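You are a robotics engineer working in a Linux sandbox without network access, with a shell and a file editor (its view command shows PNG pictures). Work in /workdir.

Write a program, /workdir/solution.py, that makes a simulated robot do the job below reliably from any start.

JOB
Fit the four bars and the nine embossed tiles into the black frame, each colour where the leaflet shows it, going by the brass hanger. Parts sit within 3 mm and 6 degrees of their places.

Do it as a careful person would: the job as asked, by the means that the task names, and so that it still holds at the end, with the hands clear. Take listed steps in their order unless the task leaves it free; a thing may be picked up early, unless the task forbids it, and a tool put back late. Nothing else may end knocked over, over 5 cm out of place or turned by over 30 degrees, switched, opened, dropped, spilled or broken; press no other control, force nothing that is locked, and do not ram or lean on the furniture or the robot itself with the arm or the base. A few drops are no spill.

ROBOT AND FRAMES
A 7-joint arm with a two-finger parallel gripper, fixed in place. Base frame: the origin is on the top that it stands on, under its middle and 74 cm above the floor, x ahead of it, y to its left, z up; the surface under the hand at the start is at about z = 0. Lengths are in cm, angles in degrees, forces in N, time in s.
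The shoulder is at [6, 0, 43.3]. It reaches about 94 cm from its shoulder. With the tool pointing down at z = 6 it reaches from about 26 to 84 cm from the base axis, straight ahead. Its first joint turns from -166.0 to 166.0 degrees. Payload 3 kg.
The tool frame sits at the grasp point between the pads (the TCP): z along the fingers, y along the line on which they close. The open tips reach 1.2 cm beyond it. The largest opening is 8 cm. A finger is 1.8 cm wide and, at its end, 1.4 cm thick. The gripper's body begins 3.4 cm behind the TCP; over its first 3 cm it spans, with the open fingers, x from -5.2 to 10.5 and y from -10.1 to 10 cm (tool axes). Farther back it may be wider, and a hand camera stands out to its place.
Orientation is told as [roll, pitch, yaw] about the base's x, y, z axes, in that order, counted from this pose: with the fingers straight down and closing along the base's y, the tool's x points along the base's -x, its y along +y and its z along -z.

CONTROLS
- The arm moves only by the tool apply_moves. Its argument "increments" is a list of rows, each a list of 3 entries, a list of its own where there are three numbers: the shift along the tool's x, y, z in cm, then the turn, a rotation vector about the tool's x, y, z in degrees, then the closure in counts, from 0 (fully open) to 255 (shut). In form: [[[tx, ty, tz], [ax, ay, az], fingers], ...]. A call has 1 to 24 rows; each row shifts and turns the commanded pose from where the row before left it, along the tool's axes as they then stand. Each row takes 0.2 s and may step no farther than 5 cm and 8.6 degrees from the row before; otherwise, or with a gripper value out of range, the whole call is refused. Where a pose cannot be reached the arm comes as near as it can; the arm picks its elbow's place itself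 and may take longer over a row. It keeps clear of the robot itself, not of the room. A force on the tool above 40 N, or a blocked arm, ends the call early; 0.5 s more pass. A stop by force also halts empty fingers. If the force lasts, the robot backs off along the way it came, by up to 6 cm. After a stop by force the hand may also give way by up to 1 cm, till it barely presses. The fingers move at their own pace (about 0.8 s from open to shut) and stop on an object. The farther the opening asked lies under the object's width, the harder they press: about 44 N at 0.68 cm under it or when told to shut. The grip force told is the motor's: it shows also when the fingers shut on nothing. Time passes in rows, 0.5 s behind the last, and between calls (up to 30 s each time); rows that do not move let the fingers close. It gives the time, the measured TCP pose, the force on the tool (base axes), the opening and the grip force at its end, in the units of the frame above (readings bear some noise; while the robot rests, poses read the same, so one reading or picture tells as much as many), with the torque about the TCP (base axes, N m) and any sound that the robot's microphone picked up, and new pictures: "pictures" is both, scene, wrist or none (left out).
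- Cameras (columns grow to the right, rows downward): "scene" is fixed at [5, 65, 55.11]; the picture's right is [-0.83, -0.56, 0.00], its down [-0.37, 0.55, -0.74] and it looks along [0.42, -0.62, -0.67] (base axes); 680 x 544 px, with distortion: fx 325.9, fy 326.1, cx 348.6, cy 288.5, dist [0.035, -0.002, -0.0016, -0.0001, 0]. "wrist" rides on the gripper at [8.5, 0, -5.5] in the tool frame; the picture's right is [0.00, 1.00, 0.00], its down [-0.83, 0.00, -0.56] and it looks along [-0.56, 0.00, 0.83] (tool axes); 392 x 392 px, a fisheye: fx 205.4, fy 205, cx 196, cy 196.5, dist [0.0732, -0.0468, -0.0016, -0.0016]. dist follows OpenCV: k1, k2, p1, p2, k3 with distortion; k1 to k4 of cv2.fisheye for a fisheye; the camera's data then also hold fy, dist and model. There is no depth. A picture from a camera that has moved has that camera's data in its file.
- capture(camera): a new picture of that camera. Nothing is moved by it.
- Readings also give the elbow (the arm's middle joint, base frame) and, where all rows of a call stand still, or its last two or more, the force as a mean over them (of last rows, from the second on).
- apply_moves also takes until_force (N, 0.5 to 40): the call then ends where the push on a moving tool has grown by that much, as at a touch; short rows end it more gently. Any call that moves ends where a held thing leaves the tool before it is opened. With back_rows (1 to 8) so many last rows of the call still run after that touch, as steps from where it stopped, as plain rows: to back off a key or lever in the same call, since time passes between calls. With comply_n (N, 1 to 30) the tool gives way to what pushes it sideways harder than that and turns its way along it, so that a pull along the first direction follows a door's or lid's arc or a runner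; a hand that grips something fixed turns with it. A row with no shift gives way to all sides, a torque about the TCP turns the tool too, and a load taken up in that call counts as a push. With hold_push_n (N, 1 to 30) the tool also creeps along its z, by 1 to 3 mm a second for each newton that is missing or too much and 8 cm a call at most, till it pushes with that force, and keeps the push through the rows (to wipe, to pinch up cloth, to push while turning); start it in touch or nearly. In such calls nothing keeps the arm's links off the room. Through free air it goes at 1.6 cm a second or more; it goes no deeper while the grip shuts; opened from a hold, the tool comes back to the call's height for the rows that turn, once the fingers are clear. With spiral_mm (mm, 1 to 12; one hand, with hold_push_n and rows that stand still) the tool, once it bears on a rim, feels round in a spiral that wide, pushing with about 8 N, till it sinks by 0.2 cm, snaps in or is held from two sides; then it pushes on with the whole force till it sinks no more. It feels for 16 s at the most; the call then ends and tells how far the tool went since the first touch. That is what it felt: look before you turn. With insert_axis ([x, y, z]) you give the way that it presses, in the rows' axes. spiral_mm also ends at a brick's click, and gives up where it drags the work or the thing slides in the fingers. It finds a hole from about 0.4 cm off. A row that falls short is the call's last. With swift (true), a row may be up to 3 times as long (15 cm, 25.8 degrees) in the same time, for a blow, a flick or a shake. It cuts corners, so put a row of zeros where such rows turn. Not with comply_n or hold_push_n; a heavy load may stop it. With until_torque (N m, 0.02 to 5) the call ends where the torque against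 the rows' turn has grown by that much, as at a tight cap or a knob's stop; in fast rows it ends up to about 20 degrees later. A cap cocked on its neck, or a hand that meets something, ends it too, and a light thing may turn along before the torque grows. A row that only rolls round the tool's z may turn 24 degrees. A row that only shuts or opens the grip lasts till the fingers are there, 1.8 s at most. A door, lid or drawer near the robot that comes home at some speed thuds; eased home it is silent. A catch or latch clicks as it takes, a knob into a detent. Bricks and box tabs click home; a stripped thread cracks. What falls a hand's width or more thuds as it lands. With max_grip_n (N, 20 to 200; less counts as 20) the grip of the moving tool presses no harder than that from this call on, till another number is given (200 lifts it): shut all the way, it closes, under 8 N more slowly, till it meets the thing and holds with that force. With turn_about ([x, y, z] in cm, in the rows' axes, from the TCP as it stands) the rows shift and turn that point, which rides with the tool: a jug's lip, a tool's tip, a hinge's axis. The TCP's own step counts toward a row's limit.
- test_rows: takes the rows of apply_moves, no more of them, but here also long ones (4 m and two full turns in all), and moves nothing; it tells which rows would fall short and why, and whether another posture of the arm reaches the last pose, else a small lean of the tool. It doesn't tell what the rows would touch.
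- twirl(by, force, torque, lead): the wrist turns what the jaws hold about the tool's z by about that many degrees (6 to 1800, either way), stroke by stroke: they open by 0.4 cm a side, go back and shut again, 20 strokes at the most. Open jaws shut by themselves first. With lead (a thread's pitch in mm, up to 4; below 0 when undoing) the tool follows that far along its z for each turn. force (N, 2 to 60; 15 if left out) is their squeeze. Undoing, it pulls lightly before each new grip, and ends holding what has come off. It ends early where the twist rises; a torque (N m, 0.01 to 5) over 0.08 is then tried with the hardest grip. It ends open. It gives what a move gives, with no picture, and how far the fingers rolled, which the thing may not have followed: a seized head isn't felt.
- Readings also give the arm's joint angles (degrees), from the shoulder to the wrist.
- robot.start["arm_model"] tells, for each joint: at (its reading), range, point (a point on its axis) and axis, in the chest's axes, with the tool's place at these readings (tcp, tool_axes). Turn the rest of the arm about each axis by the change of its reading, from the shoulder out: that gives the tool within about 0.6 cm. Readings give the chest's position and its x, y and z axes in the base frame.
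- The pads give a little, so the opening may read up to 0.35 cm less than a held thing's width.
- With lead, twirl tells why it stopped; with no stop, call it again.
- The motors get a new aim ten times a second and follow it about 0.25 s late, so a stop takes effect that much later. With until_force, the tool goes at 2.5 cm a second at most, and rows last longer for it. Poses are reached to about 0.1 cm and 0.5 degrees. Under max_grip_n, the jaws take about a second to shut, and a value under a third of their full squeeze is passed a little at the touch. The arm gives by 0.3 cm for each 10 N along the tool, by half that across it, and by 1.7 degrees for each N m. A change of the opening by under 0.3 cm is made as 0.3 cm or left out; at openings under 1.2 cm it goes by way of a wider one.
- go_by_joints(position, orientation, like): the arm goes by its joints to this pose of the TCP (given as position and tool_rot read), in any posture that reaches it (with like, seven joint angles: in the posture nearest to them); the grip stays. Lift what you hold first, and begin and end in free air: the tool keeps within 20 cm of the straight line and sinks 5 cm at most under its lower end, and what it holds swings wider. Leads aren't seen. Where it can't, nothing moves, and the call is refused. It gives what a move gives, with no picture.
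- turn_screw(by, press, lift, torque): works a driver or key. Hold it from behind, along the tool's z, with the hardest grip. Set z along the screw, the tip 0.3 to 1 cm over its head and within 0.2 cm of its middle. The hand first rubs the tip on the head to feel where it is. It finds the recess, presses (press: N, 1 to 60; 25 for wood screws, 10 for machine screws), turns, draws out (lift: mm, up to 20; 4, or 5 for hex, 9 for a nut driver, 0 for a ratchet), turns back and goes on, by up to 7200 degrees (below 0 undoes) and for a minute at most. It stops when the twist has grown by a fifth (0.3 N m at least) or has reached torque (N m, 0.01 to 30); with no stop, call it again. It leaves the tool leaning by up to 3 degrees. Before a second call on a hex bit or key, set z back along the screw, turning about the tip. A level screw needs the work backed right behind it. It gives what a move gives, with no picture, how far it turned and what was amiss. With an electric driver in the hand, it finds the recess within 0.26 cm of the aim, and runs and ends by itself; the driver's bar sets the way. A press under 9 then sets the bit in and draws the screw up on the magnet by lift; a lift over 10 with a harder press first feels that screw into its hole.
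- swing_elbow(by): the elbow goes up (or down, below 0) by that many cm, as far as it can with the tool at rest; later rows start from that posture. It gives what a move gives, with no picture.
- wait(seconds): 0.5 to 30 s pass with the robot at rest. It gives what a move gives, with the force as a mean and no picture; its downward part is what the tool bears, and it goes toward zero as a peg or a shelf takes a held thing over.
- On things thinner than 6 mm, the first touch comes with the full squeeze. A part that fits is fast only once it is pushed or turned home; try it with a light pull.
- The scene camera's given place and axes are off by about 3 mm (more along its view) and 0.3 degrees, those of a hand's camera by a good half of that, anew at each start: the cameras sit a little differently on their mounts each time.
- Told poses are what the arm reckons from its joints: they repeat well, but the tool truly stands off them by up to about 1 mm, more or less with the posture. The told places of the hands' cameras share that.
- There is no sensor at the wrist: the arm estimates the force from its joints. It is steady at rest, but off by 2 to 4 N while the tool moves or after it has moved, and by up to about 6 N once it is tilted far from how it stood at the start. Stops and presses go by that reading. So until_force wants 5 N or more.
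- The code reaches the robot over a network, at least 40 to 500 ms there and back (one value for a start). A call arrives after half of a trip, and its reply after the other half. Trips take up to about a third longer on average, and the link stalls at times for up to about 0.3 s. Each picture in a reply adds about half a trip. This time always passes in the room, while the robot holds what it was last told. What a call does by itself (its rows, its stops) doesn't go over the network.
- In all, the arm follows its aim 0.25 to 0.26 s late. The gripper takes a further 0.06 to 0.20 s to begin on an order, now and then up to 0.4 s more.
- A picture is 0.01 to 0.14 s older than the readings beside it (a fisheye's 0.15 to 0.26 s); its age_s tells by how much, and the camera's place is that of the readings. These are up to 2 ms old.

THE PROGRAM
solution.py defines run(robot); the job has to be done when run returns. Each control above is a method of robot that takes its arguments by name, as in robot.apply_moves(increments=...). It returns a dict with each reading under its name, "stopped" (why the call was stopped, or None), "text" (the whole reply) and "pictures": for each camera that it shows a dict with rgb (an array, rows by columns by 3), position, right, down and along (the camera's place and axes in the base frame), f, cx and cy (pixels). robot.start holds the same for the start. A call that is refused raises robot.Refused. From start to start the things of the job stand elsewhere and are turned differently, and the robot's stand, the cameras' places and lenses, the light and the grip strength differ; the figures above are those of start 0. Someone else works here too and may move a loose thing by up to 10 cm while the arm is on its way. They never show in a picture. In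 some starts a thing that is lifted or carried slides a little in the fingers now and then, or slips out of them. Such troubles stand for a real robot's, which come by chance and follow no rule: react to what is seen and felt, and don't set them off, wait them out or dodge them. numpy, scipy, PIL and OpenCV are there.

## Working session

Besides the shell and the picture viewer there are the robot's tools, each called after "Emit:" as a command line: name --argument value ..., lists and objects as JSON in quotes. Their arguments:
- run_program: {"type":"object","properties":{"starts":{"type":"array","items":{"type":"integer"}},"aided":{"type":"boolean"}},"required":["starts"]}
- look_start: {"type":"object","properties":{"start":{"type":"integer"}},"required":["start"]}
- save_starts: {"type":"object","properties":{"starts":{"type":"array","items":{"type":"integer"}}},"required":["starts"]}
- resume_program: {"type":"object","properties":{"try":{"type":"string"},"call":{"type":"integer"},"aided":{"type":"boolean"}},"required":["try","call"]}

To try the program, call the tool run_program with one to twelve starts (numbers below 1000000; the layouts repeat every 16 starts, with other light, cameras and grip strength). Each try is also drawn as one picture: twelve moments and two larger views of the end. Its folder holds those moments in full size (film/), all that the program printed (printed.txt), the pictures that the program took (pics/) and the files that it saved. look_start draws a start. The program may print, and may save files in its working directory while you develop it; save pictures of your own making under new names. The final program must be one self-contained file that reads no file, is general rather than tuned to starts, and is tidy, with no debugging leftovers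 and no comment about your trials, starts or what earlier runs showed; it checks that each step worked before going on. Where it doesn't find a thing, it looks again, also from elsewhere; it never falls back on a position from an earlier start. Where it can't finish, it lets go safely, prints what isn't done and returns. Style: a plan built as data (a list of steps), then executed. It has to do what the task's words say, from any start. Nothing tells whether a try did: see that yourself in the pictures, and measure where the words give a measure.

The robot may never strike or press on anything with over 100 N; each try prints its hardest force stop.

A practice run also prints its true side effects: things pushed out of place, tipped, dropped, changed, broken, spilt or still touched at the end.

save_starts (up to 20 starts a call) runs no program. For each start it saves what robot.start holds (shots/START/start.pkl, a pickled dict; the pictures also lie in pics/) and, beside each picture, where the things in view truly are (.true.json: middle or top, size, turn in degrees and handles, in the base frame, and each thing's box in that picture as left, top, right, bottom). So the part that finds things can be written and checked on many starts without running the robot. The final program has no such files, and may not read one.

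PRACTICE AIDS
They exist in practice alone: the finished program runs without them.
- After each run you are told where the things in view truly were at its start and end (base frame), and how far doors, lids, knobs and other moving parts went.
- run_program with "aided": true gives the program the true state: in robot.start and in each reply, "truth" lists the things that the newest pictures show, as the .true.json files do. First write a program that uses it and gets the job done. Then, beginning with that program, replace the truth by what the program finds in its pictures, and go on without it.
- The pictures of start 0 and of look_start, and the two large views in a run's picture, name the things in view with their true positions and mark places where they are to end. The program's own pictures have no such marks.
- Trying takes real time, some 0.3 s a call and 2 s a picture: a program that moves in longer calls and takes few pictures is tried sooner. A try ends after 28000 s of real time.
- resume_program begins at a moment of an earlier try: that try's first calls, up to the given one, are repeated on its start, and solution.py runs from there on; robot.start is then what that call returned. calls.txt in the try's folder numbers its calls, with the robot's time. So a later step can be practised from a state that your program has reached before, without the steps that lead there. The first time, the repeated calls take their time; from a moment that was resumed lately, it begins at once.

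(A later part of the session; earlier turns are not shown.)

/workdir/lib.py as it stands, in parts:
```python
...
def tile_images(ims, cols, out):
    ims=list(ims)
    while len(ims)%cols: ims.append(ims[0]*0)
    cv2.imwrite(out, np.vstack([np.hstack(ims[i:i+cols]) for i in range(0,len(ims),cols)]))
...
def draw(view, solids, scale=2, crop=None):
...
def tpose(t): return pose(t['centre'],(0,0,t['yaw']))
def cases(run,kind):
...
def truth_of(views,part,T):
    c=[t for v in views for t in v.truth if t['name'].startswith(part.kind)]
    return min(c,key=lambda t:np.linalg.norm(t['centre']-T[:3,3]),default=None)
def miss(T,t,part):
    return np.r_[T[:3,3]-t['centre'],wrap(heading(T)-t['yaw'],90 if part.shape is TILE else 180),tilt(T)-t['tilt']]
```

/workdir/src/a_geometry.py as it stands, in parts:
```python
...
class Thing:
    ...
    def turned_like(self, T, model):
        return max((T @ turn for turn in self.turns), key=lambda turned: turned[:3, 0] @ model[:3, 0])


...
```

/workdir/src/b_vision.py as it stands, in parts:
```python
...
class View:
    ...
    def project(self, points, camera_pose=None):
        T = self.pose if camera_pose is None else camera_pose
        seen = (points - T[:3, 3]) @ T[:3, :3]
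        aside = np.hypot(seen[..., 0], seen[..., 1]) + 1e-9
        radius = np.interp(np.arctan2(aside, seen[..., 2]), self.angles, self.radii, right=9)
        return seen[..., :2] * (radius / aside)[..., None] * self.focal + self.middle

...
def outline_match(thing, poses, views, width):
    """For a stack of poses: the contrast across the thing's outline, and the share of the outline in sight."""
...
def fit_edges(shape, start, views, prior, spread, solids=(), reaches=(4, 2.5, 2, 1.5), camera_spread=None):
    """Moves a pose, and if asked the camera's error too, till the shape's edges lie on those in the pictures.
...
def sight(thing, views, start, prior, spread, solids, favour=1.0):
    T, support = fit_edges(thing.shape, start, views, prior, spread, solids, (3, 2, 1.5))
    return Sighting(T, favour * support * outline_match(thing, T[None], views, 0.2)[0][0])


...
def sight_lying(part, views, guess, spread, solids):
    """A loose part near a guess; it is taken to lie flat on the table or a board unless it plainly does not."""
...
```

```bash
cd /workdir && cat src/e_job.py src/f_plan.py src/g_run.py
```

```text
# ---------------------------------------------------------------- skills

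class Job:
    def __init__(self, robot):
        self.camera, self.bench = Camera(), Bench()
        self.arm = Arm(robot, self.bench.room)
        self.held = self.grip = self.origin = None
        self.layout = None
        self.overview, self.surveys = [], 0
        self.shunned = []       # grasps that were tried in vain

    # ------------------------------------------------------------ getting about

    @property
    def hand(self):
        return (self.held.width, self.held, self.grip) if self.held else (max(self.arm.opening, self.arm.asked),)

    def go(self, *stops, **options):
        if not self.arm.move(*stops, **options):
            raise Failed(self.arm.reading["stopped"] or "the arm fell short")

    def look(self, *stops):
        self.go(*stops, rest=3, picture=True)
        return View(self.camera, self.arm.reading["pictures"]["wrist"], self.arm.tool, self.arm.opening)

    def route(self, goal, hand=None, before=(), after=(), slack=0.0):
        """Stops that lead to the goal, clear of everything and within reach along with those before and after; or None."""
        routes = self.bench.routes([self.arm.aim, *before][-1], goal, *(hand or self.hand))
        return next((stops for stops in itertools.islice(routes, 5)
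                     if self.arm.reaches([*before, *stops, *after], slack)), None)

    def sure_route(self, goal):
        stops = self.route(goal) or self.route(goal, slack=0.7)
        if stops is None:
            self.unfold()
            stops = self.route(goal, slack=0.7)
        if stops is None:
            raise Failed("no clear way for the hand")
        return stops

    def unfold(self, swivel=0):
        """Takes the hand up into free air and the arm into its plain posture; tells whether that could be done."""
        arm = self.arm

        def passable(T):
            return self.bench.spare(T, *self.hand, margins=SWINGING) >= least

        for rise in (0, 2, 2, 2):
            stops = [raised(arm.aim, rise)] if rise else []
            if stops and not (self.bench.clear([arm.aim, *stops], *self.hand, margins=LEAST) and arm.move(*stops, step=1)):
                break
            least = min(self.bench.spare(arm.aim, *self.hand, margins=SWINGING) - 0.1, 0)
            y = np.clip(arm.aim[1, 3], 10, 45)
            for (x, z), yaw in itertools.product(((38, 19), (37, 24)), (yaw_and_lean(arm.aim)[0], 60, 0)):
                if arm.swing(tool_pose((x, y, z), np.clip(yaw, -45, 180)), swivel, passable):
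                    note("unfolded", rise, np.round(arm.posture))  # dev
                    return True
        note("not unfolded", np.round(arm.posture))  # dev
        return False

    def back_off(self):
        """Lets go and draws the hand up."""
        if self.arm.asked == 0 and self.arm.opening > 0.5:
            self.arm.grip(min(self.arm.opening + 0.8, FULL_OPENING))
        self.held = self.grip = None
        self.arm.move(backed(self.arm.aim, max(8 - self.arm.aim[2, 3], 0)), step=2)

    # ------------------------------------------------------------ looking

    def take_stock(self):
        """Looks over the whole table and finds the leaflet, the frame and the loose parts."""
        self.survey()
        leaflet = self.bench.leaflet
        if leaflet.pose is None:
            self.camera.balance(self.overview)
            self.bench.ends = table_ends(self.overview)
            note("ends", self.bench.ends)  # dev
        found = find_leaflet(leaflet, self.overview)
        leaflet.pose = leaflet.pose if found is None else found
        if leaflet.pose is None:
            raise Failed("the leaflet is not in sight")
        self.find_frame()
        self.find_parts()

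    def survey(self):
        """Pictures of the whole table from above; each survey takes them from other places than the last."""
        shift, yaw = ((0, 0), (-6, 20), (6, -20))[self.surveys % 3]
        self.surveys += 1
        right, left = self.bench.ends
        places = [tool_pose((x, np.clip(y + shift, right + 17, left - 17), 25), yaw, 12)
                  for x, y in ((35, -8), (35, 12), (32, 34), (28, 54))]
        if self.arm.aim[1, 3] > 23:
            places.reverse()
        self.arm.asked = FULL_OPENING
        if self.bench.leaflet.pose is None:
            self.go(raised(self.arm.aim, max(29 - self.arm.aim[2, 3], 1)))
            self.overview = [self.look(place) for place in places]
        else:
            self.overview = [self.look(*self.sure_route(place)) for place in places]

    def find_frame(self):
        """Finds the frame in the survey; where it is new there, studies it for its hanger and the camera's error."""
        bench, frame = self.bench, self.bench.frame
        guesses = [guess for _, guess in sweep(frame, self.overview, bench.open_ground)[:3]]
        if frame.pose is not None:
            guesses = [frame.pose] + [frame.turned_like(guess, frame.pose) for guess in guesses]
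        fits = [fit_edges(FRAME, guess, self.overview, guess, FRAME_SPREAD, bench.fitted_at(guess), (5, 3, 2))
                for guess in guesses]
        T, support = max(fits, key=lambda fit: fit[1], default=(None, 0))
        note("frame in survey", np.array([fit[1] for fit in fits]))  # dev
        if support < 0.5:
            raise Failed("the frame is not in sight")
        if bench.hanger_seen and apart(T, frame.pose) < 0.6 and abs(wrap(heading(T) - heading(frame.pose))) < 3:
            return
        bench.hanger_seen = False
        bench.put_frame(T)
        views = []
        for yaw in azimuth(T) + np.array([-70, 5, 80, 155]):
            stops = self.route(tool_pose((*T[:2, 3], 11), yaw) @ pose((-2.5, 0, 0)))
            if stops:
                views.append(self.look(*stops))
        if len(views) < 2:
            raise Failed("the frame can't be seen from all round")
        T, support = fit_edges(FRAME, T, views, moved_to(levelled(T), z=0), FRAME_SPREAD, bench.fitted_at(T),
                               (8, 5, 3, 2, 1.5), (0.2,) * 3 + (0.25,) * 3)
        turn = hanger_turn(T, views)
        note("frame", len(views), offsets(T), support, self.camera.error)  # dev
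        if support < 0.65 or turn is None:
            raise Failed("the frame's hanger is not in sight")
        bench.hanger_seen = True
        bench.put_frame(T @ turn)

    def find_parts(self):
        """Finds the loose parts in the survey, those of plain colours first."""
        bench = self.bench
        loose = sorted((part for part in bench.parts if part.slot is None), key=lambda part: part.kind not in HUES)
        for part in loose:
            part.pose = None
        rough = {}
        record('survey', views=self.overview, frame=bench.frame.pose, leaflet=bench.leaflet.pose, slots=[p.slot for p in bench.parts])  # dev
        for part in loose:
            if part.kind not in rough:
                rough[part.kind] = sweep(part, self.overview, bench.open_ground)
            guesses = ((contrast, guess) for contrast, guess in rough[part.kind] if bench.vacant(part, guess))
            sightings = []
            for contrast, guess in itertools.islice(guesses, 4):
                seen = sight_lying(part, self.overview, guess, LOOSE_SPREAD[part.shape], bench.solids())
                if bench.vacant(part, seen.pose) and contrast * seen.grade > (0.1 if part.shape is TILE else 0.06):
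                    sightings.append(Sighting(seen.pose, contrast * seen.grade))
            part.pose = best_of(sightings).pose
            note(part.name, part.pose is not None and offsets(part.pose), np.array([f.grade for f in sightings]))  # dev

    def read_leaflet(self):
        T = self.bench.leaflet.pose
        for ahead, aside, pitch in ((-6, -15, -10), (-8, -12, 0), (-4, -18, -15)):
            stops = self.route(levelled(T) @ tool_pose((ahead, aside, 17.5), 0, pitch))
            self.layout = stops and read_leaflet(T, self.look(*stops))
            if self.layout:
                return
        raise Failed("the leaflet can't be read")

    def see_frame(self, view):
        """Brings the frame's pose up to date from a close picture."""
        frame = self.bench.frame
        flat = moved_to(levelled(frame.pose), z=0)
        record('frame', view=view, flat=flat, solids=self.bench.solids(frame))  # dev
        T, support = fit_edges(FRAME, flat, [view], flat, FRAME_SPREAD, self.bench.solids(frame), (7, 5, 3, 2, 1.5))
        note("  frame", offsets(inverse(frame.pose) @ T), support)  # dev
        if support < 0.55:
            raise Failed("the frame is not where it was")
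        self.bench.put_frame(T)

    def see_grip(self, view):
        """Measures how the part lies in the fingers."""
        part, solids = self.held, self.bench.solids(self.held)
        guess, spread = view.tool @ self.grip, np.array(HELD_SPREAD)
        record('grip', view=view, part=part, guess=guess, solids=solids)  # dev
        sightings = [sight(part, [view], guess, guess, spread * (0.3, 1, 0.3, 1, 0.3, 1), solids, 1.1),
                     sight_near(part, [view], guess, spread, solids)]
        slid = sight_near(part, [view], guess, spread * (2.5, 1, 2, 1, 3, 1), solids)
        seen = best_of(sightings + [Sighting(slid.pose, 0.85 * slid.grade)])
        note("  grip", offsets(inverse(guess) @ seen.pose), np.array([s.grade for s in sightings + [slid]]))  # dev
        if seen.grade < 0.12:
            raise Failed(f"the {part.name} is not seen in the fingers")
        part.pose, self.grip = seen.pose, inverse(view.tool) @ seen.pose

    def looks_seated(self, part, view):
        place = self.bench.frame.pose @ part.slot
        record('seat', view=view, part=part, place=place, solids=self.bench.solids(part))  # dev
        T, support = fit_edges(part.shape, place, [view], place, SEATED_SPREAD, self.bench.solids(part), (4, 3, 2, 1.5))
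        off = inverse(place) @ T
        note("  seat", part.name, offsets(off), support)  # dev
        return support > 0.6 and np.abs(off[:3, 3]).max() < 0.27 and np.ptp(carry(off, part.shape.corners[1::2])[:, 2]) < 0.3

    # ------------------------------------------------------------ handling

    def choose(self, part, goals):
        """The best way to bring a part to one of the goals that the arm can follow, and the stops up to the part."""
        approaches = {}
        for way in itertools.islice(transfers(self.bench, part, goals, self.arm.aim, self.shunned), 80):
            grasp = way.source @ way.hold
            lift, release = lifted(part, grasp, way.grip), raised(way.goal, way.drop) @ inverse(way.grip)
            if grasp.tobytes() not in approaches:
                approaches[grasp.tobytes()] = self.route(backed(grasp, LOOK_BACK), (max(self.arm.opening, way.opening),),
                                                         after=[grasp, lift])
            approach = approaches[grasp.tobytes()]
            if approach and self.route(hovering(part, way.goal, way.grip), (part.width, part, way.grip),
                                       [*approach, grasp, lift], [release, backed(release, LOOK_AFTER)]):
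                return way, approach
        return None, None

    def pick(self, part, goals):
        """Takes a part in a way that suits one of the goals and gives that goal; None if there is no such way."""
        arm, bench = self.arm, self.bench
        for _ in range(4):
            way, approach = self.choose(part, goals())
            if way is None:
                return None
            note(part.name, offsets(way.hold @ TOOL_DOWN), way.opening, way.drop, arm.reading["time_s"])  # dev
            self.shunned.append(way.source @ way.hold)
            arm.asked = way.opening
            view = self.look(*approach)
            self.shunned.pop()
            spread = 0.6 * np.array(LOOSE_SPREAD[part.shape])
            record('close', view=view, part=part, guess=way.source, solids=bench.solids(part))  # dev
            seen = sight_lying(part, [view], way.source, spread, bench.solids(part))
            note("  seen", offsets(inverse(way.source) @ seen.pose), tilt(seen.pose), seen.grade, np.round(arm.reading["joint angles"]))  # dev
            if seen.grade < 0.2 or apart(seen.pose, way.source) > 1.2:
                raise Failed(f"the {part.name} is not where it was")
            part.pose = self.origin = seen.pose
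            grasp = seen.pose @ way.hold
            lift = lifted(part, grasp, way.grip)
            if bench.clear([arm.aim, backed(grasp, 3.5), grasp], way.opening, margins=LEAST) and arm.reaches([grasp, lift], 1.0):
                break
        else:
            return None
        self.shunned.append(grasp)
        self.go(backed(grasp, 3.5))
        self.go(grasp, step=0.5, until_force=8)
        arm.grip(0)
        if not arm.holds(part):
            raise Failed(f"the fingers missed the {part.name}")
        self.shunned.pop()
        self.held, self.grip, part.pose = part, way.grip, None
        self.go(lift, step=1.5)
        return way.goal

    def take(self, part, goals):
        """Like pick, but tries other postures of the arm where its joints are the hindrance."""
        if next(transfers(self.bench, part, goals(), self.arm.aim, self.shunned), None) is None:
            return None
        goal = None if self.arm.twisted else self.pick(part, goals)
        for swivel in (0, -35, 35, -60):
            if goal is None:
                self.unfold(swivel)
                goal = self.pick(part, goals)
        return goal

    def shift(self, part):
        """Moves a loose part to free ground, where it is easier to take and in no one's way; tells whether it did."""
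        note("staging", part.name)  # dev
        spot = self.take(part, lambda: self.bench.free_spots(part, part.pose, self.overview)[:9:4])
        if spot is not None:
            self.set_down([spot])
        return spot is not None

    def insert(self, slot):
        """Eases the held part into its place in the frame and lets go."""
        arm, part, bench = self.arm, self.held, self.bench
        aside = pose((2.2 if part.shape is DARK_BAR else 0, 0, 0))      # so that its end shows against the floor
        for attempt in range(4):
            view = self.look(*self.sure_route(hovering(part, bench.frame.pose @ slot @ aside, self.grip)))
            self.see_grip(view)
            self.see_frame(view)
            goal = bench.frame.pose @ slot
            drop = lowest_drop(bench, part, goal, self.grip, np.arange(0.1, 1.05, 0.1), LEAST)
            if drop is None:
                raise Failed(f"the {part.name} lies askew in the fingers")
            went_in = self.ease_in(goal, drop, attempt)
            if not arm.holds(part):
                raise Failed(f"the {part.name} has left the fingers")
            if went_in:
                arm.grip(release_opening(part))
                self.held = self.grip = None
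                part.slot, part.pose = slot, goal
                return
            self.go(raised(arm.aim, 1.5), step=0.7)
        raise Failed(f"the {part.name} does not go in")

    def ease_in(self, goal, drop, attempt):
        """One try to get the held part down to where it is let go; each try leads with another corner."""
        arm, part = self.arm, self.held
        push = np.array([1, 1]) * (-1 if part.shape is TILE else 1)      # bars and tiles nudge the frame opposite ways
        corners = sorted(itertools.product((1, -1), repeat=2), key=lambda corner: -push @ goal[:2, :2] @ corner)
        for corner in corners[attempt:] + corners[:attempt]:
            stops = [T @ inverse(self.grip) for T in entry(part, goal, corner)]
            stops = [moved_to(stops[0], z=arm.aim[2, 3] + 0.2), *stops]
            if self.bench.clear([arm.aim, *stops], part.width, part, least=-0.05, margins=LEAST) and arm.reaches(stops, 1.2):
                break
        else:
            corner = None  # dev
            stops = [raised(goal, RIM - FLOOR + height) @ inverse(self.grip) for height in (1, 0.3)]
        self.go(*stops[:2], step=1)
        if not all(arm.move(stop, step=0.15, turn=3, until_force=12) for stop in stops[2:]):
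            note("  entry stopped", corner, np.array(arm.reading["wrist_force"]))  # dev
            return False
        bottom = moved_to(stops[-1], z=(raised(goal, drop) @ inverse(self.grip))[2, 3])
        for sways in ((), (0, -0.12, 0.12, -0.2, 0.2, 0)):
            arm.move(*[raised(arm.aim, -0.12) @ pose((sway, 0, 0)) for sway in sways], step=0.05)
            arm.move(bottom, step=0.15, until_force=5)
            left = arm.tool[2, 3] - bottom[2, 3]
            note("  in", corner, drop, left, np.array(arm.reading["wrist_force"]))  # dev
            if left < (0.15 if part.shape is TILE else 0.3):
                return True
            if not arm.holds(part):
                break
        return False

    def set_down(self, spots):
        """Puts the held part down on the first of the spots that the hand can get to."""
        arm, part = self.arm, self.held
        now = arm.aim @ self.grip
        for goal in [part.turned_like(spot, now) @ turn for turn in part.turns for spot in spots]:
            stops = (lowest_drop(self.bench, part, goal, self.grip, [0.05], LEAST)
                     and self.route(hovering(part, goal, self.grip), after=[goal @ inverse(self.grip)], slack=0.5))
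            if stops:
                self.go(*stops)
                break
        note("set down", offsets(arm.aim @ self.grip))  # dev
        arm.move(raised(arm.aim, -carry(arm.aim @ self.grip, part.shape.corners)[:, 2].min() - 0.3), step=0.3, until_force=5)
        part.pose = arm.tool @ self.grip
        self.back_off()

    def let_go(self):
        """Puts down what the fingers still hold, on free ground or where it came from, and draws the hand up."""
        part = self.held
        if part:
            self.arm.move(rest=3)
            if self.arm.holds(part):
                self.arm.move(lifted(part, self.arm.aim, self.grip), step=1.5)
            if self.arm.holds(part):
                self.set_down([*self.bench.free_spots(part, self.arm.aim, self.overview)[:12:3], self.origin])
        self.back_off()

    def feels_seated(self, part):
        """Presses a part down with the shut fingers and tells whether its top is then as high as it should be."""
        arm = self.arm
        for shift in (0,) if part.shape is TILE else (-PITCH, PITCH):
            top = self.bench.frame.pose @ part.slot @ pose((shift, 0, part.shape.high[2]))
            tips = (top @ spin(yaw) @ pose(turn=(0, pitch, 0)) @ TOOL_DOWN for pitch in (0, 15, -15) for yaw in range(0, 360, 90))
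            arm.asked = 0
            for tip in tips:
                touch = backed(tip, 0.8)
                stops = self.bench.spare(touch, 0, part) > 0 and self.route(backed(tip, 4.5), after=[touch], slack=0.7)
                if stops:
                    break
            else:
                raise Failed(f"the {part.name} can't be reached")
            self.go(*stops, rest=3)
            arm.move(backed(tip, 0.6), step=0.2, until_force=10)
            proud = (arm.tool @ pose((0, 0, 1.2)))[2, 3] - top[2, 3]
            note("  press", part.name, proud)  # dev
            self.back_off()
            if abs(proud) > 0.3:
                return False
        return True

    def confirm(self, part, views):
        """Makes sure, by sight or else by touch, that a fitted part sits home; if not, it counts as loose again."""
        if not any(self.looks_seated(part, view) for view in views) and not self.feels_seated(part):
            part.slot = None
            raise Failed(f"the {part.name} does not sit in its place")

    # ------------------------------------------------------------ the steps

    def fit(self, kind, slot):
        """Fits a part of this kind at this pose in the frame's axes."""
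        bench = self.bench
        if any(part.slot is not None and np.allclose(np.abs(inverse(slot) @ part.slot)[:3, 3], 0, atol=0.5) for part in bench.parts):
            return
        parts = [part for part in bench.parts if part.kind == kind and part.slot is None and part.pose is not None]
        if not parts:
            raise Failed("the part is not in sight")
        part = min(parts, key=lambda part: apart(part.pose, bench.frame.pose))
        movable = [part, *bench.neighbours(part)[:2]]
        while (goal := self.take(part, lambda: [bench.frame.pose @ slot])) is None:
            shifted = next((other for other in movable if self.shift(other)), None)
            if shifted is None:
                self.shunned.clear()
                raise Failed(f"there is no way to take the {part.name}")
            movable = [] if shifted is part else [other for other in movable if other is not shifted]
        self.insert(inverse(bench.frame.pose) @ goal)
        self.shunned.clear()
        view = self.look(backed(self.arm.aim, LOOK_AFTER))
        self.see_frame(view)
        self.confirm(part, [view])

    def inspect(self):
        """Checks from two sides that every tile still sits in its place."""
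        T, views = self.bench.frame.pose, []
        self.arm.asked = FULL_OPENING
        for yaw in azimuth(T) + np.array([0, 90]):
            views.append(self.look(*self.sure_route(tool_pose((*T[:2, 3], 12), yaw) @ pose((-2.5, 0, 0)))))
            self.see_frame(views[-1])
        for part in self.bench.parts:
            if part.shape is TILE and part.slot is not None:
                self.confirm(part, views)

    def recover(self):
        self.let_go()
        self.take_stock()

    def retire(self):
        """Leaves the hand empty and well clear of everything."""
        self.let_go()
        if self.arm.aim[2, 3] < 18 and not self.unfold():
            raise Failed("no clear way for the hand")

# ---------------------------------------------------------------- the plan

@dataclass
class Step:
    name: str
    skill: Callable         # a method of Job; it raises Failed unless it has seen or felt that it worked
    details: tuple = ()
    vital: bool = True      # the later steps can't be done without it


OPENING = [Step("look over the table", Job.take_stock), Step("read the leaflet", Job.read_leaflet)]
CLOSING = [Step("clear the hand", Job.retire)]


def building_plan(colours, pale_towards_hanger):
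    """The leaflet's order: dark bars, pale bars, then the tiles row by row from the hanger's side.

    The places are in the frame's axes, whose x points to the hanger."""
    yaw = 0 if pale_towards_hanger else 90
    plan = [Step(f"fit the {which} {kind} bar", Job.fit, (kind, spin(turn) @ pose((0, side * PITCH / 2, FLOOR + 0.6))))
            for kind, turn in (("dark", yaw - 90), ("pale", yaw)) for which, side in (("first", 1), ("second", -1))]
    for row, column in itertools.product((1, 0, -1), (1, -1, 0)):
        colour, slot = colours[row, column], pose((PITCH * row, PITCH * column, FLOOR + 1.1))
        plan.append(Step(f"fit the {colour} tile", Job.fit, (colour, slot), vital=False))
    return plan


def attempt(job, step, tries=6):
    """Does a step; after a mishap the hand is freed and the table looked over before the next try."""
    for number in range(tries):
        try:
            if number:
                job.recover()
            step.skill(job, *step.details)
            return True
        except Failed as trouble:
            print(f"Trouble at '{step.name}': {trouble}")
    return False


def execute(job, plan):
    """Does the steps in their order and gives those that are left undone."""
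    undone = []
    for number, step in enumerate(plan):
        if not attempt(job, step):
            if step.vital:
                return undone + plan[number:]
            undone.append(step)
    return undone


def run(robot):
    job = Job(robot)
    undone = execute(job, OPENING)
    if not undone:
        plan = building_plan(*job.layout) + [Step("check the panel", Job.inspect, vital=False)]
        for _ in range(2):
            undone = execute(job, plan)
            if all(part.slot is not None for part in job.bench.parts):
                break
    undone += execute(job, CLOSING)
    missing = [part.name for part in job.bench.parts if part.slot is None]
    if missing or undone:
        print("Not done:", ", ".join([step.name for step in undone]) or "-", "| not in the frame:", ", ".join(missing) or "-")
    else:
        print("All four bars and nine tiles sit in the frame.")
```

```bash
cd /workdir && cat lib.py t6.py t19.py nn.sh ml.py ed.py build.sh dev_head.py dev_tail.py; ls; ls runs
```

```text
import pickle, glob, sys, time
import numpy as np
exec(open('/workdir/dev_head.py').read()); exec(''.join(open(f).read() for f in sorted(glob.glob('/workdir/src/*.py'))))
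np.set_printoptions(precision=2, suppress=True, linewidth=200)
def log(r): return pickle.load(open(glob.glob(f'/workdir/runs/{r}')[0]+'/log.pkl','rb'))
def toolof(r):
    T = pose(r["position"]); T[:3, :3] = Rotation.from_euler("xyz", r["tool_rot"], degrees=True).as_matrix(); return T @ TOOL_DOWN
def viewof(cam, r): return View(cam, r['pictures']['wrist'], toolof(r), r['opening'])
def tile_images(ims, cols, out):
    ims=list(ims)
    while len(ims)%cols: ims.append(ims[0]*0)
    cv2.imwrite(out, np.vstack([np.hstack(ims[i:i+cols]) for i in range(0,len(ims),cols)]))
def u8(a):
    a=(np.clip(a,0,1)*255).astype(np.uint8)
    return np.dstack([a]*3) if a.ndim==2 else a[:,:,::-1].copy()
def draw(view, solids, scale=2, crop=None):
    im=cv2.resize(u8(view.raw),None,fx=scale,fy=scale,interpolation=cv2.INTER_CUBIC)
    for k,(sh,T) in enumerate(solids):
        n,f,a,st=edge_marks(sh,T,view,[s for j,s in enumerate(solids) if j!=k],1.5)
        for p in view.project(carry(T,sh.points[n])):
            x,y=((p+.5)*scale).astype(int)
            im[max(y-1,0):y+1,max(x-1,0):x+1]=(0,255,0)
    if crop is not None:
        x0,y0,w,h=[int(c*scale) for c in crop]; im=im[y0:y0+h,x0:x0+w]
    return im[::-1,::-1]
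def truths(L, calls):
    T=[]
    for i in calls:
        for t in L[i][2].get('truth',[]):
            if t not in T: T.append(t)
    return T
import json
COL=dict(zip(itertools.product((1,0,-1),repeat=2),'red blue yellow green silver pink purple orange teal'.split()))
def true_bench(s):
    TR=[]
    for f in glob.glob(f'/workdir/shots/{s}/pics/*scene*.true.json'):
        j=json.load(open(f)); TR+= j if isinstance(j,list) else j.get('things',j.get('truth'))
    b=Bench()
    for t in TR:
        n=t['name']; c=np.array(t['centre'])
        if n=='tile frame': T=pose(c*(1,1,0),(0,0,t['yaw']+90)); b.frame.pose=T@pose((-.65,0,0))
        elif 'leaflet' in n: b.leaflet.pose=pose(c*(1,1,0),(0,0,t['yaw']+90))@pose((-9.65,0,.55),(0,29.4,0))
        elif 'board' not in n:
            p=next((p for p in b.parts if p.pose is None and n.startswith(p.kind)),None)
            if p: p.pose=pose(c,(0,0,t['yaw']))
    return b
import re
def setup(run):
    L=log(run); txt=open(glob.glob(f'/workdir/runs/{run}')[0]+'/notes.txt').read()
    m=re.search(r'frame \d \[(.*?)\] \S+ \[(.*?)\]',txt); f=np.array(m[1].split(),float)
    cam=Camera(); pics=[i for i,(n,kw,r) in enumerate(L) if i and isinstance(r,dict) and r.get('pictures')]
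    vs=[viewof(cam,L[i][2]) for i in pics[:4]]; cam.balance(vs); cam.error=np.array(m[2].split(),float)
    return L,cam,pose(f[:3],f[3:]),pics
def tpose(t): return pose(t['centre'],(0,0,t['yaw']))
def cases(run,kind):
    L=log(run); pics=[(i,np.array(r['pictures']['wrist']['position']),np.array(r['pictures']['wrist']['along'])) for i,(n,kw,r) in enumerate(L) if i and isinstance(r,dict) and r.get('pictures')]
    at=[0]
    def back(v):
        if isinstance(v,tuple) and v[0]=='view':
            m=[i for i,p,a in pics if abs(p-v[1][:3,3]).max()<1e-6]; i=min(m,key=lambda i:abs(i-at[0])); at[0]=i
            cam=Camera(); cam.white,cam.error=v[2:]; w=viewof(cam,L[i][2]); w.call=i; w.truth=L[i][2].get('truth',[]); return w
        if isinstance(v,tuple) and v[0]=='thing': return Thing(v[1],back(v[2]))
        if isinstance(v,tuple) and v[0]=='shape': return globals()[v[1]]
        if isinstance(v,list): return [back(x) for x in v]
        return v
    import types
    for k,d in pickle.load(open(f'/workdir/runs/{run}/records.pkl','rb')):
        if k==kind: yield types.SimpleNamespace(run=run,**{n:back(v) for n,v in d.items()})
def truth_of(views,part,T):
    c=[t for v in views for t in v.truth if t['name'].startswith(part.kind)]
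    return min(c,key=lambda t:np.linalg.norm(t['centre']-T[:3,3]),default=None)
def miss(T,t,part):
    return np.r_[T[:3,3]-t['centre'],wrap(heading(T)-t['yaw'],90 if part.shape is TILE else 180),tilt(T)-t['tilt']]
from lib import *
import os
ENDS={0:-41,1:-36,2:-26.5,3:-36,4:-40.5,5:-26,9:-26,13:-46,8:-25}
class Fake:
    Refused=KeyError
    def __init__(s,st): s.start=st; s.L=Linkage(st); s.q=np.array(st['joint angles']); s.T=toolof(st); s.o=8; s.t=0; s.Q=[]
    def read(s):
        return {'position':s.T[:3,3].tolist(),'tool_rot':Rotation.from_matrix((s.T@TOOL_DOWN)[:3,:3]).as_euler('xyz',degrees=True).tolist(),'joint angles':s.q.tolist(),'opening':s.o,'stopped':None,'text':'','time_s':s.t}
    def test_rows(s,**k): return {'text':''}
    def apply_moves(s,increments,**k):
        for sh,tu,c in increments:
            s.T=s.T@pose(sh,tu); s.q=next(s.L.follow(s.q[None],[s.T]))[0]; s.o=8*(1-c/255); s.Q.append(s.q)
        return s.read()
    def go_by_joints(s,position,orientation,like):
        s.q=np.array(like); s.T=s.L.lay_out(s.q[None])[0][0]; return s.read()
note=lambda *a:None
import lib; lib.note=note
if os.environ.get('J5'): Linkage.END_MARGINS[4]=164-int(os.environ['J5'])
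for s in map(int,sys.argv[1:]):
    st=pickle.load(open(f'shots/{s}/start.pkl','rb')); R=Fake(st); j=Job(R); b=true_bench(s); j.bench=b; j.arm.room=b.room
    r=ENDS.get(s,b.frame.pose[1,3]-58); b.ends=(r,r+120); out=[]; t0=time.time(); nu=0
    j.go(tool_pose((35,12,25),0,12)); j.go(tool_pose((36,20,17)))
    plan=building_plan(COL,True)
    for rnd in range(1):
      for stp in plan:
        kind,slot=stp.details
        if any(p.slot is slot for p in b.parts): continue
        p=next((p for p in b.parts if p.kind==kind and p.slot is None and p.pose is not None),None)
        if p is None: out.append(kind[:3]+' ?'); continue
        if j.arm.twisted: nu+=1; j.unfold() or out.append('NOUNFOLD')
        w,ap=j.choose(p,[b.frame.pose@slot])
        for sw in (0,-35,35,-65,65):
            if w is None: out.append(f'U{sw}' if j.unfold(sw) else 'NOUNFOLD'); w,ap=j.choose(p,[b.frame.pose@slot])
        if w is None: out.append(f'{kind[:3]} NONE {p.pose[:2,3]}'); continue
        o=offsets(w.hold@TOOL_DOWN); tip=(w.hold@pose((0,0,1.2)))[:3,3]; R.Q=[]
        g=w.source@w.hold; j.arm.asked=w.opening; j.go(*ap,g,lifted(p,g,w.grip)); j.held,j.grip,p.pose=p,w.grip,None
        rel=raised(w.goal,w.drop)@inverse(w.grip)
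        j.go(*j.sure_route(hovering(p,w.goal,w.grip)),rel,backed(rel,LOOK_AFTER)); j.held=j.grip=None; Q=np.array(R.Q)
        if abs(o[3:]).max()>1 or abs(tip[0])>.1 or w.opening<p.width+1 or abs(Q[:,4]).max()>60:
            out.append(f"{kind[:3]} "+' '.join(t for t,c in ((f'r{o[3]:.0f}',abs(o[3])>1),(f'p{o[4]:.0f}',abs(o[4])>1),(f'x{tip[0]:.1f}',abs(tip[0])>.1),('narrow',w.opening<p.width+1),(f'd{w.drop}',w.drop>.6),(f'j5 {abs(Q[:,4]).max():.0f}',abs(Q[:,4]).max()>60)) if c))
        p.slot=slot; b.put_frame(b.frame.pose)
    print(s,f'{time.time()-t0:.0f}s u{nu}',' | '.join(out),flush=True)
from lib import *
L,cam,F,pics=setup('013_start2'); v=viewof(cam,L[219][2]); p=Thing('pink',TILE)
h=[(h,g) for c,h,g in holds(TILE) if abs(offsets(h@TOOL_DOWN)[4]-26)<.1 and abs(offsets(h@TOOL_DOWN)[0]-.53)<.05][0]
guess=v.tool@h[1]; spread=np.array(HELD_SPREAD)
S=[sight(p,[v],guess,guess,spread*(0.3,1,0.3,1,0.3,1),[],1.1),sight_near(p,[v],guess,spread,[]),sight_near(p,[v],guess,spread*(2.5,1,2,1,3,1),[])]
ims=[]
for s in S:
    print(offsets(inverse(guess)@s.pose),s.grade,outline_match(p,s.pose[None],[v],.2),fit_edges(TILE,s.pose,[v],s.pose,spread*.01,[],(1.5,))[1]); ims.append(draw(v,[(TILE,s.pose)],3,(130,195,135,125)))
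ims.append(cv2.resize(u8(v.likeness('pink')),None,fx=3,fy=3)[585:960,390:795][::-1,::-1])
tile_images(ims,4,'m.png')
#!/bin/bash
awk -v a=$2 -v b=$3 '$1>=a && $1<=b' /workdir/runs/$1/notes.txt | grep -v -E '^ +[0-9]+     (red|orange|yellow|green|teal|blue|purple|pink|silver) tile \[.*\] \[' | grep -v -E 'leaflet \[|frame in survey' | sed 's/apply_moves stopped in row \([0-9]*\): the force on the tool changed.*/touch \1/; s/  */ /g' | cut -c1-${4:-130}
import sys, pickle, numpy as np
from mont import mont
# ml.py out cols scale run:call,call ...
ims=[]
for a in sys.argv[4:]:
    r,c=a.split(':'); L=pickle.load(open(f'runs/{r}/log.pkl','rb'))
    for i in c.split(','):
        p=L[int(i)][2]['pictures']; p=p.get('wrist',p.get('scene')); ims.append(p['rgb'][:,:,::-1].copy())
mont(sys.argv[1],ims,int(sys.argv[2]),float(sys.argv[3]))
def sub(f,a,b,n=1):
    f='/workdir/src/'+{'a':'a_geometry','b':'b_vision','c':'c_arm','d':'d_bench','e':'e_job','f':'f_plan','g':'g_run'}[f]+'.py' if len(f)==1 else f
    s=open(f).read(); assert s.count(a)>=1,(f,a); assert n==0 or s.count(a)==n,(f,a,s.count(a)); open(f,'w').write(s.replace(a,b))
def cut(f,a,b,new):
    f='/workdir/src/'+{'a':'a_geometry','b':'b_vision','c':'c_arm','d':'d_bench','e':'e_job','f':'f_plan','g':'g_run'}[f]+'.py'
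    s=open(f).read(); i=s.index(a); j=s.index(b,i) if b else len(s); open(f,'w').write(s[:i]+new+s[j:])
#!/bin/bash
cd /workdir
if [ "$1" = final ]; then cat src/*.py | grep -v '# dev$' > solution.py; else cat src/*.py dev_head.py dev_tail.py > solution.py; fi
python3 -m py_compile solution.py && wc -l solution.py
def note(*a):
    import numpy as np
    with np.printoptions(precision=2, suppress=True, linewidth=200):
        print('   ', *[round(float(x), 2) if isinstance(x, (float, np.floating)) else x for x in a])


RECORDS = []


def record(kind, **k):
    """Keeps the inputs of a vision step for offline replay."""
    def plain(v):
        if isinstance(v, View): return ('view', v.told, v.camera.white, v.camera.error)
        if isinstance(v, Thing): return ('thing', v.kind, plain(v.shape))
        if isinstance(v, Shape): return ('shape', next(n for n, s in globals().items() if s is v))
        if isinstance(v, (list, tuple)): return [plain(x) for x in v]
        return v
    RECORDS.append((kind, {n: plain(v) for n, v in k.items()}))


class _Log:
    def __init__(s, robot):
        s._r = robot; s.seen = set(); s.start = robot.start; s.Refused = robot.Refused; s.log = [('start', {}, robot.start)]
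    def __getattr__(s, name):
        f = getattr(s._r, name)
        def call(**kw):
            try:
                out = f(**kw)
            except s.Refused as e:
                s.log.append((name, kw, 'refused ' + str(e))); print('      !!', len(s.log) - 1, name, 'refused', e); raise
            s.log.append((name, kw, out))
            extra = [l for l in out['text'].split('\n') if l.split(':')[0] not in ('time_s', 'position', 'tool_rot', 'wrist_force', 'moment', 'opening', 'gripper_force', 'joint angles', 'elbow', 'chest position', 'chest axes', 'every row is in reach', 'taken', 'mean force', "joints allow a turn about the tool's z of") and not (l.startswith("hardest") and l in s.seen)]; s.seen.update(extra)
            extra = [l for l in extra if not l.startswith("stops so far")]
            if extra: print('      ##', len(s.log) - 1, name, ' | '.join(extra)[:130])
            return out
        return call
_run = run
def run(robot):
    import pickle, sys, traceback, builtins
    log = _Log(robot); lines = []; g = globals()
    def _print(*a):
        lines.append(f'{len(log.log) - 1:4d} ' + ' '.join(str(x) for x in a))
    g['print'] = _print
    try:
        _run(log)
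    except Exception:
        _print('CRASH', traceback.format_exc())
    finally:
        pickle.dump(log.log, open('log.pkl', 'wb')); pickle.dump(RECORDS, open('records.pkl', 'wb')); open('notes.txt', 'w').write('\n'.join(lines) + '\n')
        builtins.print('\n'.join(l[:150] if 'CRASH' not in l else l[-700:] for l in lines if l[5] != ' ' or 'press' in l or 'staging' in l or 'unfolded' in l)[-900:])
__pycache__
base.py
build.sh
cam.py
dev_head.py
dev_tail.py
ed.py
exp.py
kin.py
lg.py
lib.py
m.png
meas.py
ml.py
mont.py
nn.sh
o1.txt
o2.txt
pics
replay.py
runs
shots
solution.py
src
src_v12
start0
t1.py
t10.py
t11.py
t12.py
t13.py
t14.py
t15.py
t16.py
t17.py
t18.py
t19.py
t2.py
t20.py
t3.py
t4.py
t5.py
t6.py
t7.py
t8.py
t9.py
v
002_start1
003_start0
004_start14
005_start0
006_start0
006_start1
006_start13
006_start2
006_start3
006_start4
006_start5
006_start9
007_start0
008_start0
009_start0
010_start0
011_start0
012_start0
012_start13
012_start2
013_start13
013_start14
013_start2
013_start5
014_start1
014_start3
014_start4
014_start6
014_start7
014_start8
```

```bash
cd /workdir && export OMP_NUM_THREADS=1 && (python3 t6.py 0 1 2 3 4 5 6 7 > o1.txt 2>&1 & python3 t6.py 8 9 10 11 12 13 14 15 > o2.txt 2>&1; wait); cat o1.txt o2.txt
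```

```text
0 17s u3 blu p10 j5 65 | gre p26 | pin p-26 j5 84 | tea p36 j5 74 | ora p10 d0.9
1 30s u2 dar j5 65 | pal p19 x5.4 | yel p10 | blu p19 | gre p42 x0.8 | pin p36 | pur p19 j5 64 | U0 | U-35 | U35 | U-65 | U65 | tea NONE [19.  -0.6]
2 22s u0 yel p19 | gre p42 x0.8 | pin p26 | pur p19 | tea p31
3 16s u5 dar j5 60 | red j5 61 | yel j5 78 | blu p10 | gre p19 | pin p-26 j5 82 | pur p-10 | tea p-26 d0.9
4 18s u2 blu p10 | gre p26 | U0 | pin p-31 j5 80 | pur p-19 | tea p42 j5 68
5 37s u4 yel p-10 | gre p-26 | pin p-19 | pur p26 j5 70 | tea p-26 d0.9 | U0
6 106s u2 pal p-10 | U0 | U-35 | U35 | U-65 | yel p26 | U0 | U-35 | gre p42 x0.8 j5 63 | pin p-19 | pur p-10 | tea p-26 d0.9
7 18s u2 dar x5.4 | yel p10 | gre p-26 | pin p-10 | pur p-10 | tea p-19 | ora p-10 d0.9 j5 72
8 16s u0 gre p42 | pin p26 | pur p10 | tea p36
9 17s u2 dar j5 71 | yel p10 | gre p31 | pin p-19 j5 83 | tea p36
10 31s u3 dar j5 76 | yel p10 narrow | blu p10 narrow | gre p26 | pin p-31 | sil p-10 d0.9 j5 65 | pur p19 | tea p42 x0.8
11 19s u4 blu p10 x-0.8 | gre p-10 | pin p-26 narrow | tea p26 j5 73
12 21s u3 blu p10 | gre p31 | pin p-31 j5 71 | pur p19 | tea p42 x0.8
13 69s u4 pal p10 | blu p10 | gre p10 x0.8 d0.9 | U0 | U-35 | U35 | U-65 | U65 | pin NONE [22.6 -8.2] | U0 | U-35 | pur p10 x0.8 d0.9 j5 68 | tea p26 | ora p10 d0.9
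14 29s u6 dar j5 61 | dar p10 | pal j5 66 | yel p19 j5 75 | blu p10 | gre p42 x0.8 | U0 | U-35 | U35 | U-65 | U65 | pin NONE [17.1  7.2] | pur p26 | U0 | U-35 | U35 | U-65 | U65 | tea NONE [17.3 -0.4]
15 19s u2 blu p19 | gre p26 | pin p-31 j5 77 | pur p-10 | tea p42 j5 65
```

```bash
cd /workdir && cat > b1.py <<'EOF'
from lib import *
import lib
lib.note=lambda *a:None
RUNS=sorted(r.split('/')[-1] for r in glob.glob('runs/01[3-9]_*')+glob.glob('runs/0[2-9]*'))
RUNS=[r for r in RUNS if glob.glob(f'runs/{r}/records.pkl')]
if __name__=='__main__':
  E={}
  for run in RUNS:
    for c in cases(run,'close'):
        if len(sys.argv)>1 and c.part.kind not in sys.argv[1:]: continue
        spread=0.6*np.array(LOOSE_SPREAD[c.part.shape])
        s=sight_lying(c.part,[c.view],c.guess,spread,c.solids)
        t=truth_of([c.view],c.part,s.pose)
        if t is None: print(run,c.view.call,c.part.name,'no truth'); continue
        m=miss(s.pose,t,c.part); E.setdefault(c.part.kind,[]).append(m)
        if np.abs(m[:3]).max()>0.18 or abs(m[3])>2.5 or abs(m[4])>3.5: print(run,c.view.call,c.part.name,m,'grade %.2f'%s.grade,'true z',t['centre'][2],'tilt',t['tilt'])
  for k,v in E.items(): print(k,len(v),np.sqrt((np.array(v)**2).mean(0)))
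EOF
export OMP_NUM_THREADS=1; time python3 b1.py
```

```text
013_start14 144 yellow tile [ 0.12  0.1  -0.03 -2.77  0.3 ] grade 0.61 true z 1.8 tilt 18
013_start2 136 yellow tile [ 0.19 -0.12  0.   -0.9   0.  ] grade 0.89 true z 1.9 tilt 0
013_start5 21 pale bar [-0.02  0.02 -0.23 -0.05  3.85] grade 0.74 true z 1.4 tilt 0
013_start5 40 dark bar [  2.77 -11.26  -0.   -87.9    0.  ] grade 0.08 true z 1.4 tilt 0
013_start5 97 pale bar [ 0.06  0.1  -0.13  0.53  9.04] grade 0.77 true z 1.4 tilt 0
013_start5 212 blue tile [-0.09  0.14 -0.21 -0.39  0.94] grade 0.75 true z 1.7 tilt 16
013_start5 241 green tile [ 0.06  0.23 -0.5  -0.17  4.3 ] grade 0.61 true z 1.9 tilt 0
014_start1 97 pale bar [ 0.21  0.22 -0.   -0.33  0.  ] grade 0.75 true z 1.4 tilt 0
014_start1 234 pink tile [-0.16  0.2   0.    0.52  0.  ] grade 0.87 true z 1.9 tilt 0
014_start1 300 purple tile [ 0.15 -0.02 -0.02 -0.7   4.72] grade 0.62 true z 1.9 tilt 0
014_start3 88 pale bar [-0.04  0.2  -0.   -0.38  0.  ] grade 1.24 true z 1.4 tilt 0
014_start3 318 orange tile [0.1 0.2 0.  0.4 0. ] grade 1.31 true z 1.9 tilt 0
014_start4 332 pink tile [-0.19  0.05 -0.   -0.96  0.  ] grade 1.20 true z 1.9 tilt 0
014_start4 356 silver tile [ 0.04 -0.19 -0.07 -0.54 -1.62] grade 0.57 true z 1.7 tilt 18
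014_start4 381 purple tile [-0.62  8.02 -0.    7.53  0.  ] grade 0.01 true z 1.9 tilt 0
014_start4 482 teal tile [-0.14 -0.09 -0.51 -0.6   8.65] grade 0.47 true z 1.9 tilt 0
014_start4 568 orange tile [-0.28 -0.   -0.36 -1.59 -2.27] grade 0.67 true z 1.6 tilt 12
014_start6 42 dark bar [  5.3   -6.24   0.53 -12.33   6.16] grade 0.01 true z 0.6 tilt 0
014_start6 101 pale bar [-0.01  0.07 -0.13  0.07  6.85] grade 0.76 true z 1.4 tilt 0
014_start6 118 pale bar [ 0.01  0.03 -0.11  0.06  7.18] grade 0.77 true z 1.4 tilt 0
014_start6 185 yellow tile [-0.08 -0.18  0.   -0.07  0.  ] grade 0.92 true z 1.9 tilt 0
014_start6 341 green tile [-0.15  0.25 -0.    3.18  0.  ] grade 0.65 true z 1.9 tilt 0
014_start6 452 teal tile [-0.25  0.13  0.    0.79  0.  ] grade 1.08 true z 1.9 tilt 0
014_start7 91 pale bar [ 0.12  0.08  0.02 -0.13 11.42] grade 0.75 true z 1.4 tilt 0
014_start7 109 pale bar [ 0.09  0.04 -0.06  0.52  8.69] grade 0.76 true z 1.4 tilt 0
014_start7 126 pale bar [ 0.06  0.37 -0.06 -0.22  9.12] grade 0.66 true z 1.4 tilt 0
014_start7 143 pale bar [ 0.14  0.01 -0.09  0.01 10.03] grade 0.77 true z 1.4 tilt 0
014_start7 160 pale bar [ 0.02  0.61 -0.07 -0.37  8.99] grade 0.71 true z 1.4 tilt 0
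014_start7 178 pale bar [ 0.16  0.16 -0.08 -0.71 13.11] grade 0.69 true z 1.4 tilt 0
014_start7 184 pale bar [ 0.1   0.37 -0.35 -0.23 12.83] grade 0.74 true z 1.4 tilt 0
014_start7 201 pale bar [ 0.12  0.28 -0.06 -0.31 11.95] grade 0.73 true z 1.4 tilt 0
014_start8 21 dark bar [ 0.06 -0.39  0.3   3.35 -7.  ] grade 0.18 true z 1.1 tilt 7
014_start8 34 dark bar [ 0.   -0.47  0.36  2.97 -4.45] grade 0.13 true z 1.1 tilt 7
014_start8 49 dark bar [ 0.08 -0.4   0.3   2.98 -7.  ] grade 0.14 true z 1.1 tilt 7
014_start8 62 dark bar [-0.11  0.03  0.3   0.57 -7.  ] grade 0.37 true z 1.1 tilt 7
014_start8 106 pale bar [ 0.12 -0.03 -0.55 -0.03 15.94] grade 0.75 true z 1.4 tilt 0
014_start8 123 pale bar [ 0.16  0.06 -0.25 -0.63 16.51] grade 0.75 true z 1.4 tilt 0
014_start8 493 teal tile [-0.23  0.11 -0.   -1.8   0.  ] grade 0.79 true z 1.9 tilt 0
dark 26 [ 1.18  2.53  0.16 17.44  2.81]
pale 35 [0.09 0.17 0.13 0.37 6.91]
red 10 [0.1  0.09 0.   0.37 0.  ]
yellow 15 [0.09 0.1  0.01 0.92 0.08]
blue 11 [0.09 0.08 0.06 0.39 0.29]
green 14 [0.09 0.11 0.14 1.28 1.15]
teal 14 [0.13 0.08 0.14 0.87 2.46]
pink 11 [0.11 0.09 0.01 0.57 0.1 ]
silver 12 [0.09 0.08 0.02 0.57 0.47]
purple 18 [0.17 1.89 0.   1.91 1.11]
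orange 11 [0.14 0.11 0.11 0.92 1.2 ]
real	1m12.188s
user	1m10.309s
sys	0m1.072s
```

```bash
cd /workdir && cat > b2.py <<'EOF'
from b1 import *
want={}
for a in sys.argv[1:]:
    r,c=a.split(':'); want[r]=list(map(int,c.split(',')))
ims=[]
for run in want:
    for c in cases(run,'close'):
        if c.view.call in want[run]:
            s=sight_lying(c.part,[c.view],c.guess,0.6*np.array(LOOSE_SPREAD[c.part.shape]),c.solids)
            t=truth_of([c.view],c.part,s.pose); Tt=c.part.turned_like(tpose(t),s.pose)
            f=sight(c.part,[c.view],Tt,Tt,FLAT_SPREAD,c.solids)
            for n,T in (('fit',s.pose),('flat',f.pose)):
                print(run,c.view.call,n,miss(T,t,c.part),outline_match(c.part,T[None],[c.view],.2)[0],fit_edges(c.part.shape,T,[c.view],T,np.array(FLAT_SPREAD)*.001,c.solids,(1.5,))[1])
            px=c.view.project(Tt[None,:3,3])[0]; w=90 if c.part.shape is TILE else 130
            crop=(int(np.clip(px[0]-w/2,0,392-w)),int(np.clip(px[1]-w/2,0,392-w)),w,w); sc=520//w
            ims+= [draw(c.view,[],sc,crop),draw(c.view,[(c.part.shape,s.pose)],sc,crop),draw(c.view,[(c.part.shape,f.pose)],sc,crop)]
            ims[-3:]=[cv2.resize(np.ascontiguousarray(i),(480,480)) for i in ims[-3:]]
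tile_images(ims,3,'m.png')
EOF
export OMP_NUM_THREADS=1; python3 b2.py 014_start7:91 014_start8:106,21
```

```text
014_start7 91 fit [ 0.12  0.08  0.02 -0.13 11.42] [0.78] 0.9657534246575342
014_start7 91 flat [ 0.02  0.06  0.   -0.23  0.  ] [0.76] 0.5964912280701754
014_start8 21 fit [ 0.06 -0.39  0.3   3.35 -7.  ] [0.38] 0.3181818181818182
014_start8 21 flat [-0.07  0.1   0.    0.45 -7.  ] [0.35] 0.5375722543352601
014_start8 106 fit [ 0.12 -0.03 -0.55 -0.03 15.94] [0.81] 0.9281045751633987
014_start8 106 flat [-0.07 -0.02 -0.   -0.42  0.  ] [0.83] 0.6928104575163399
```

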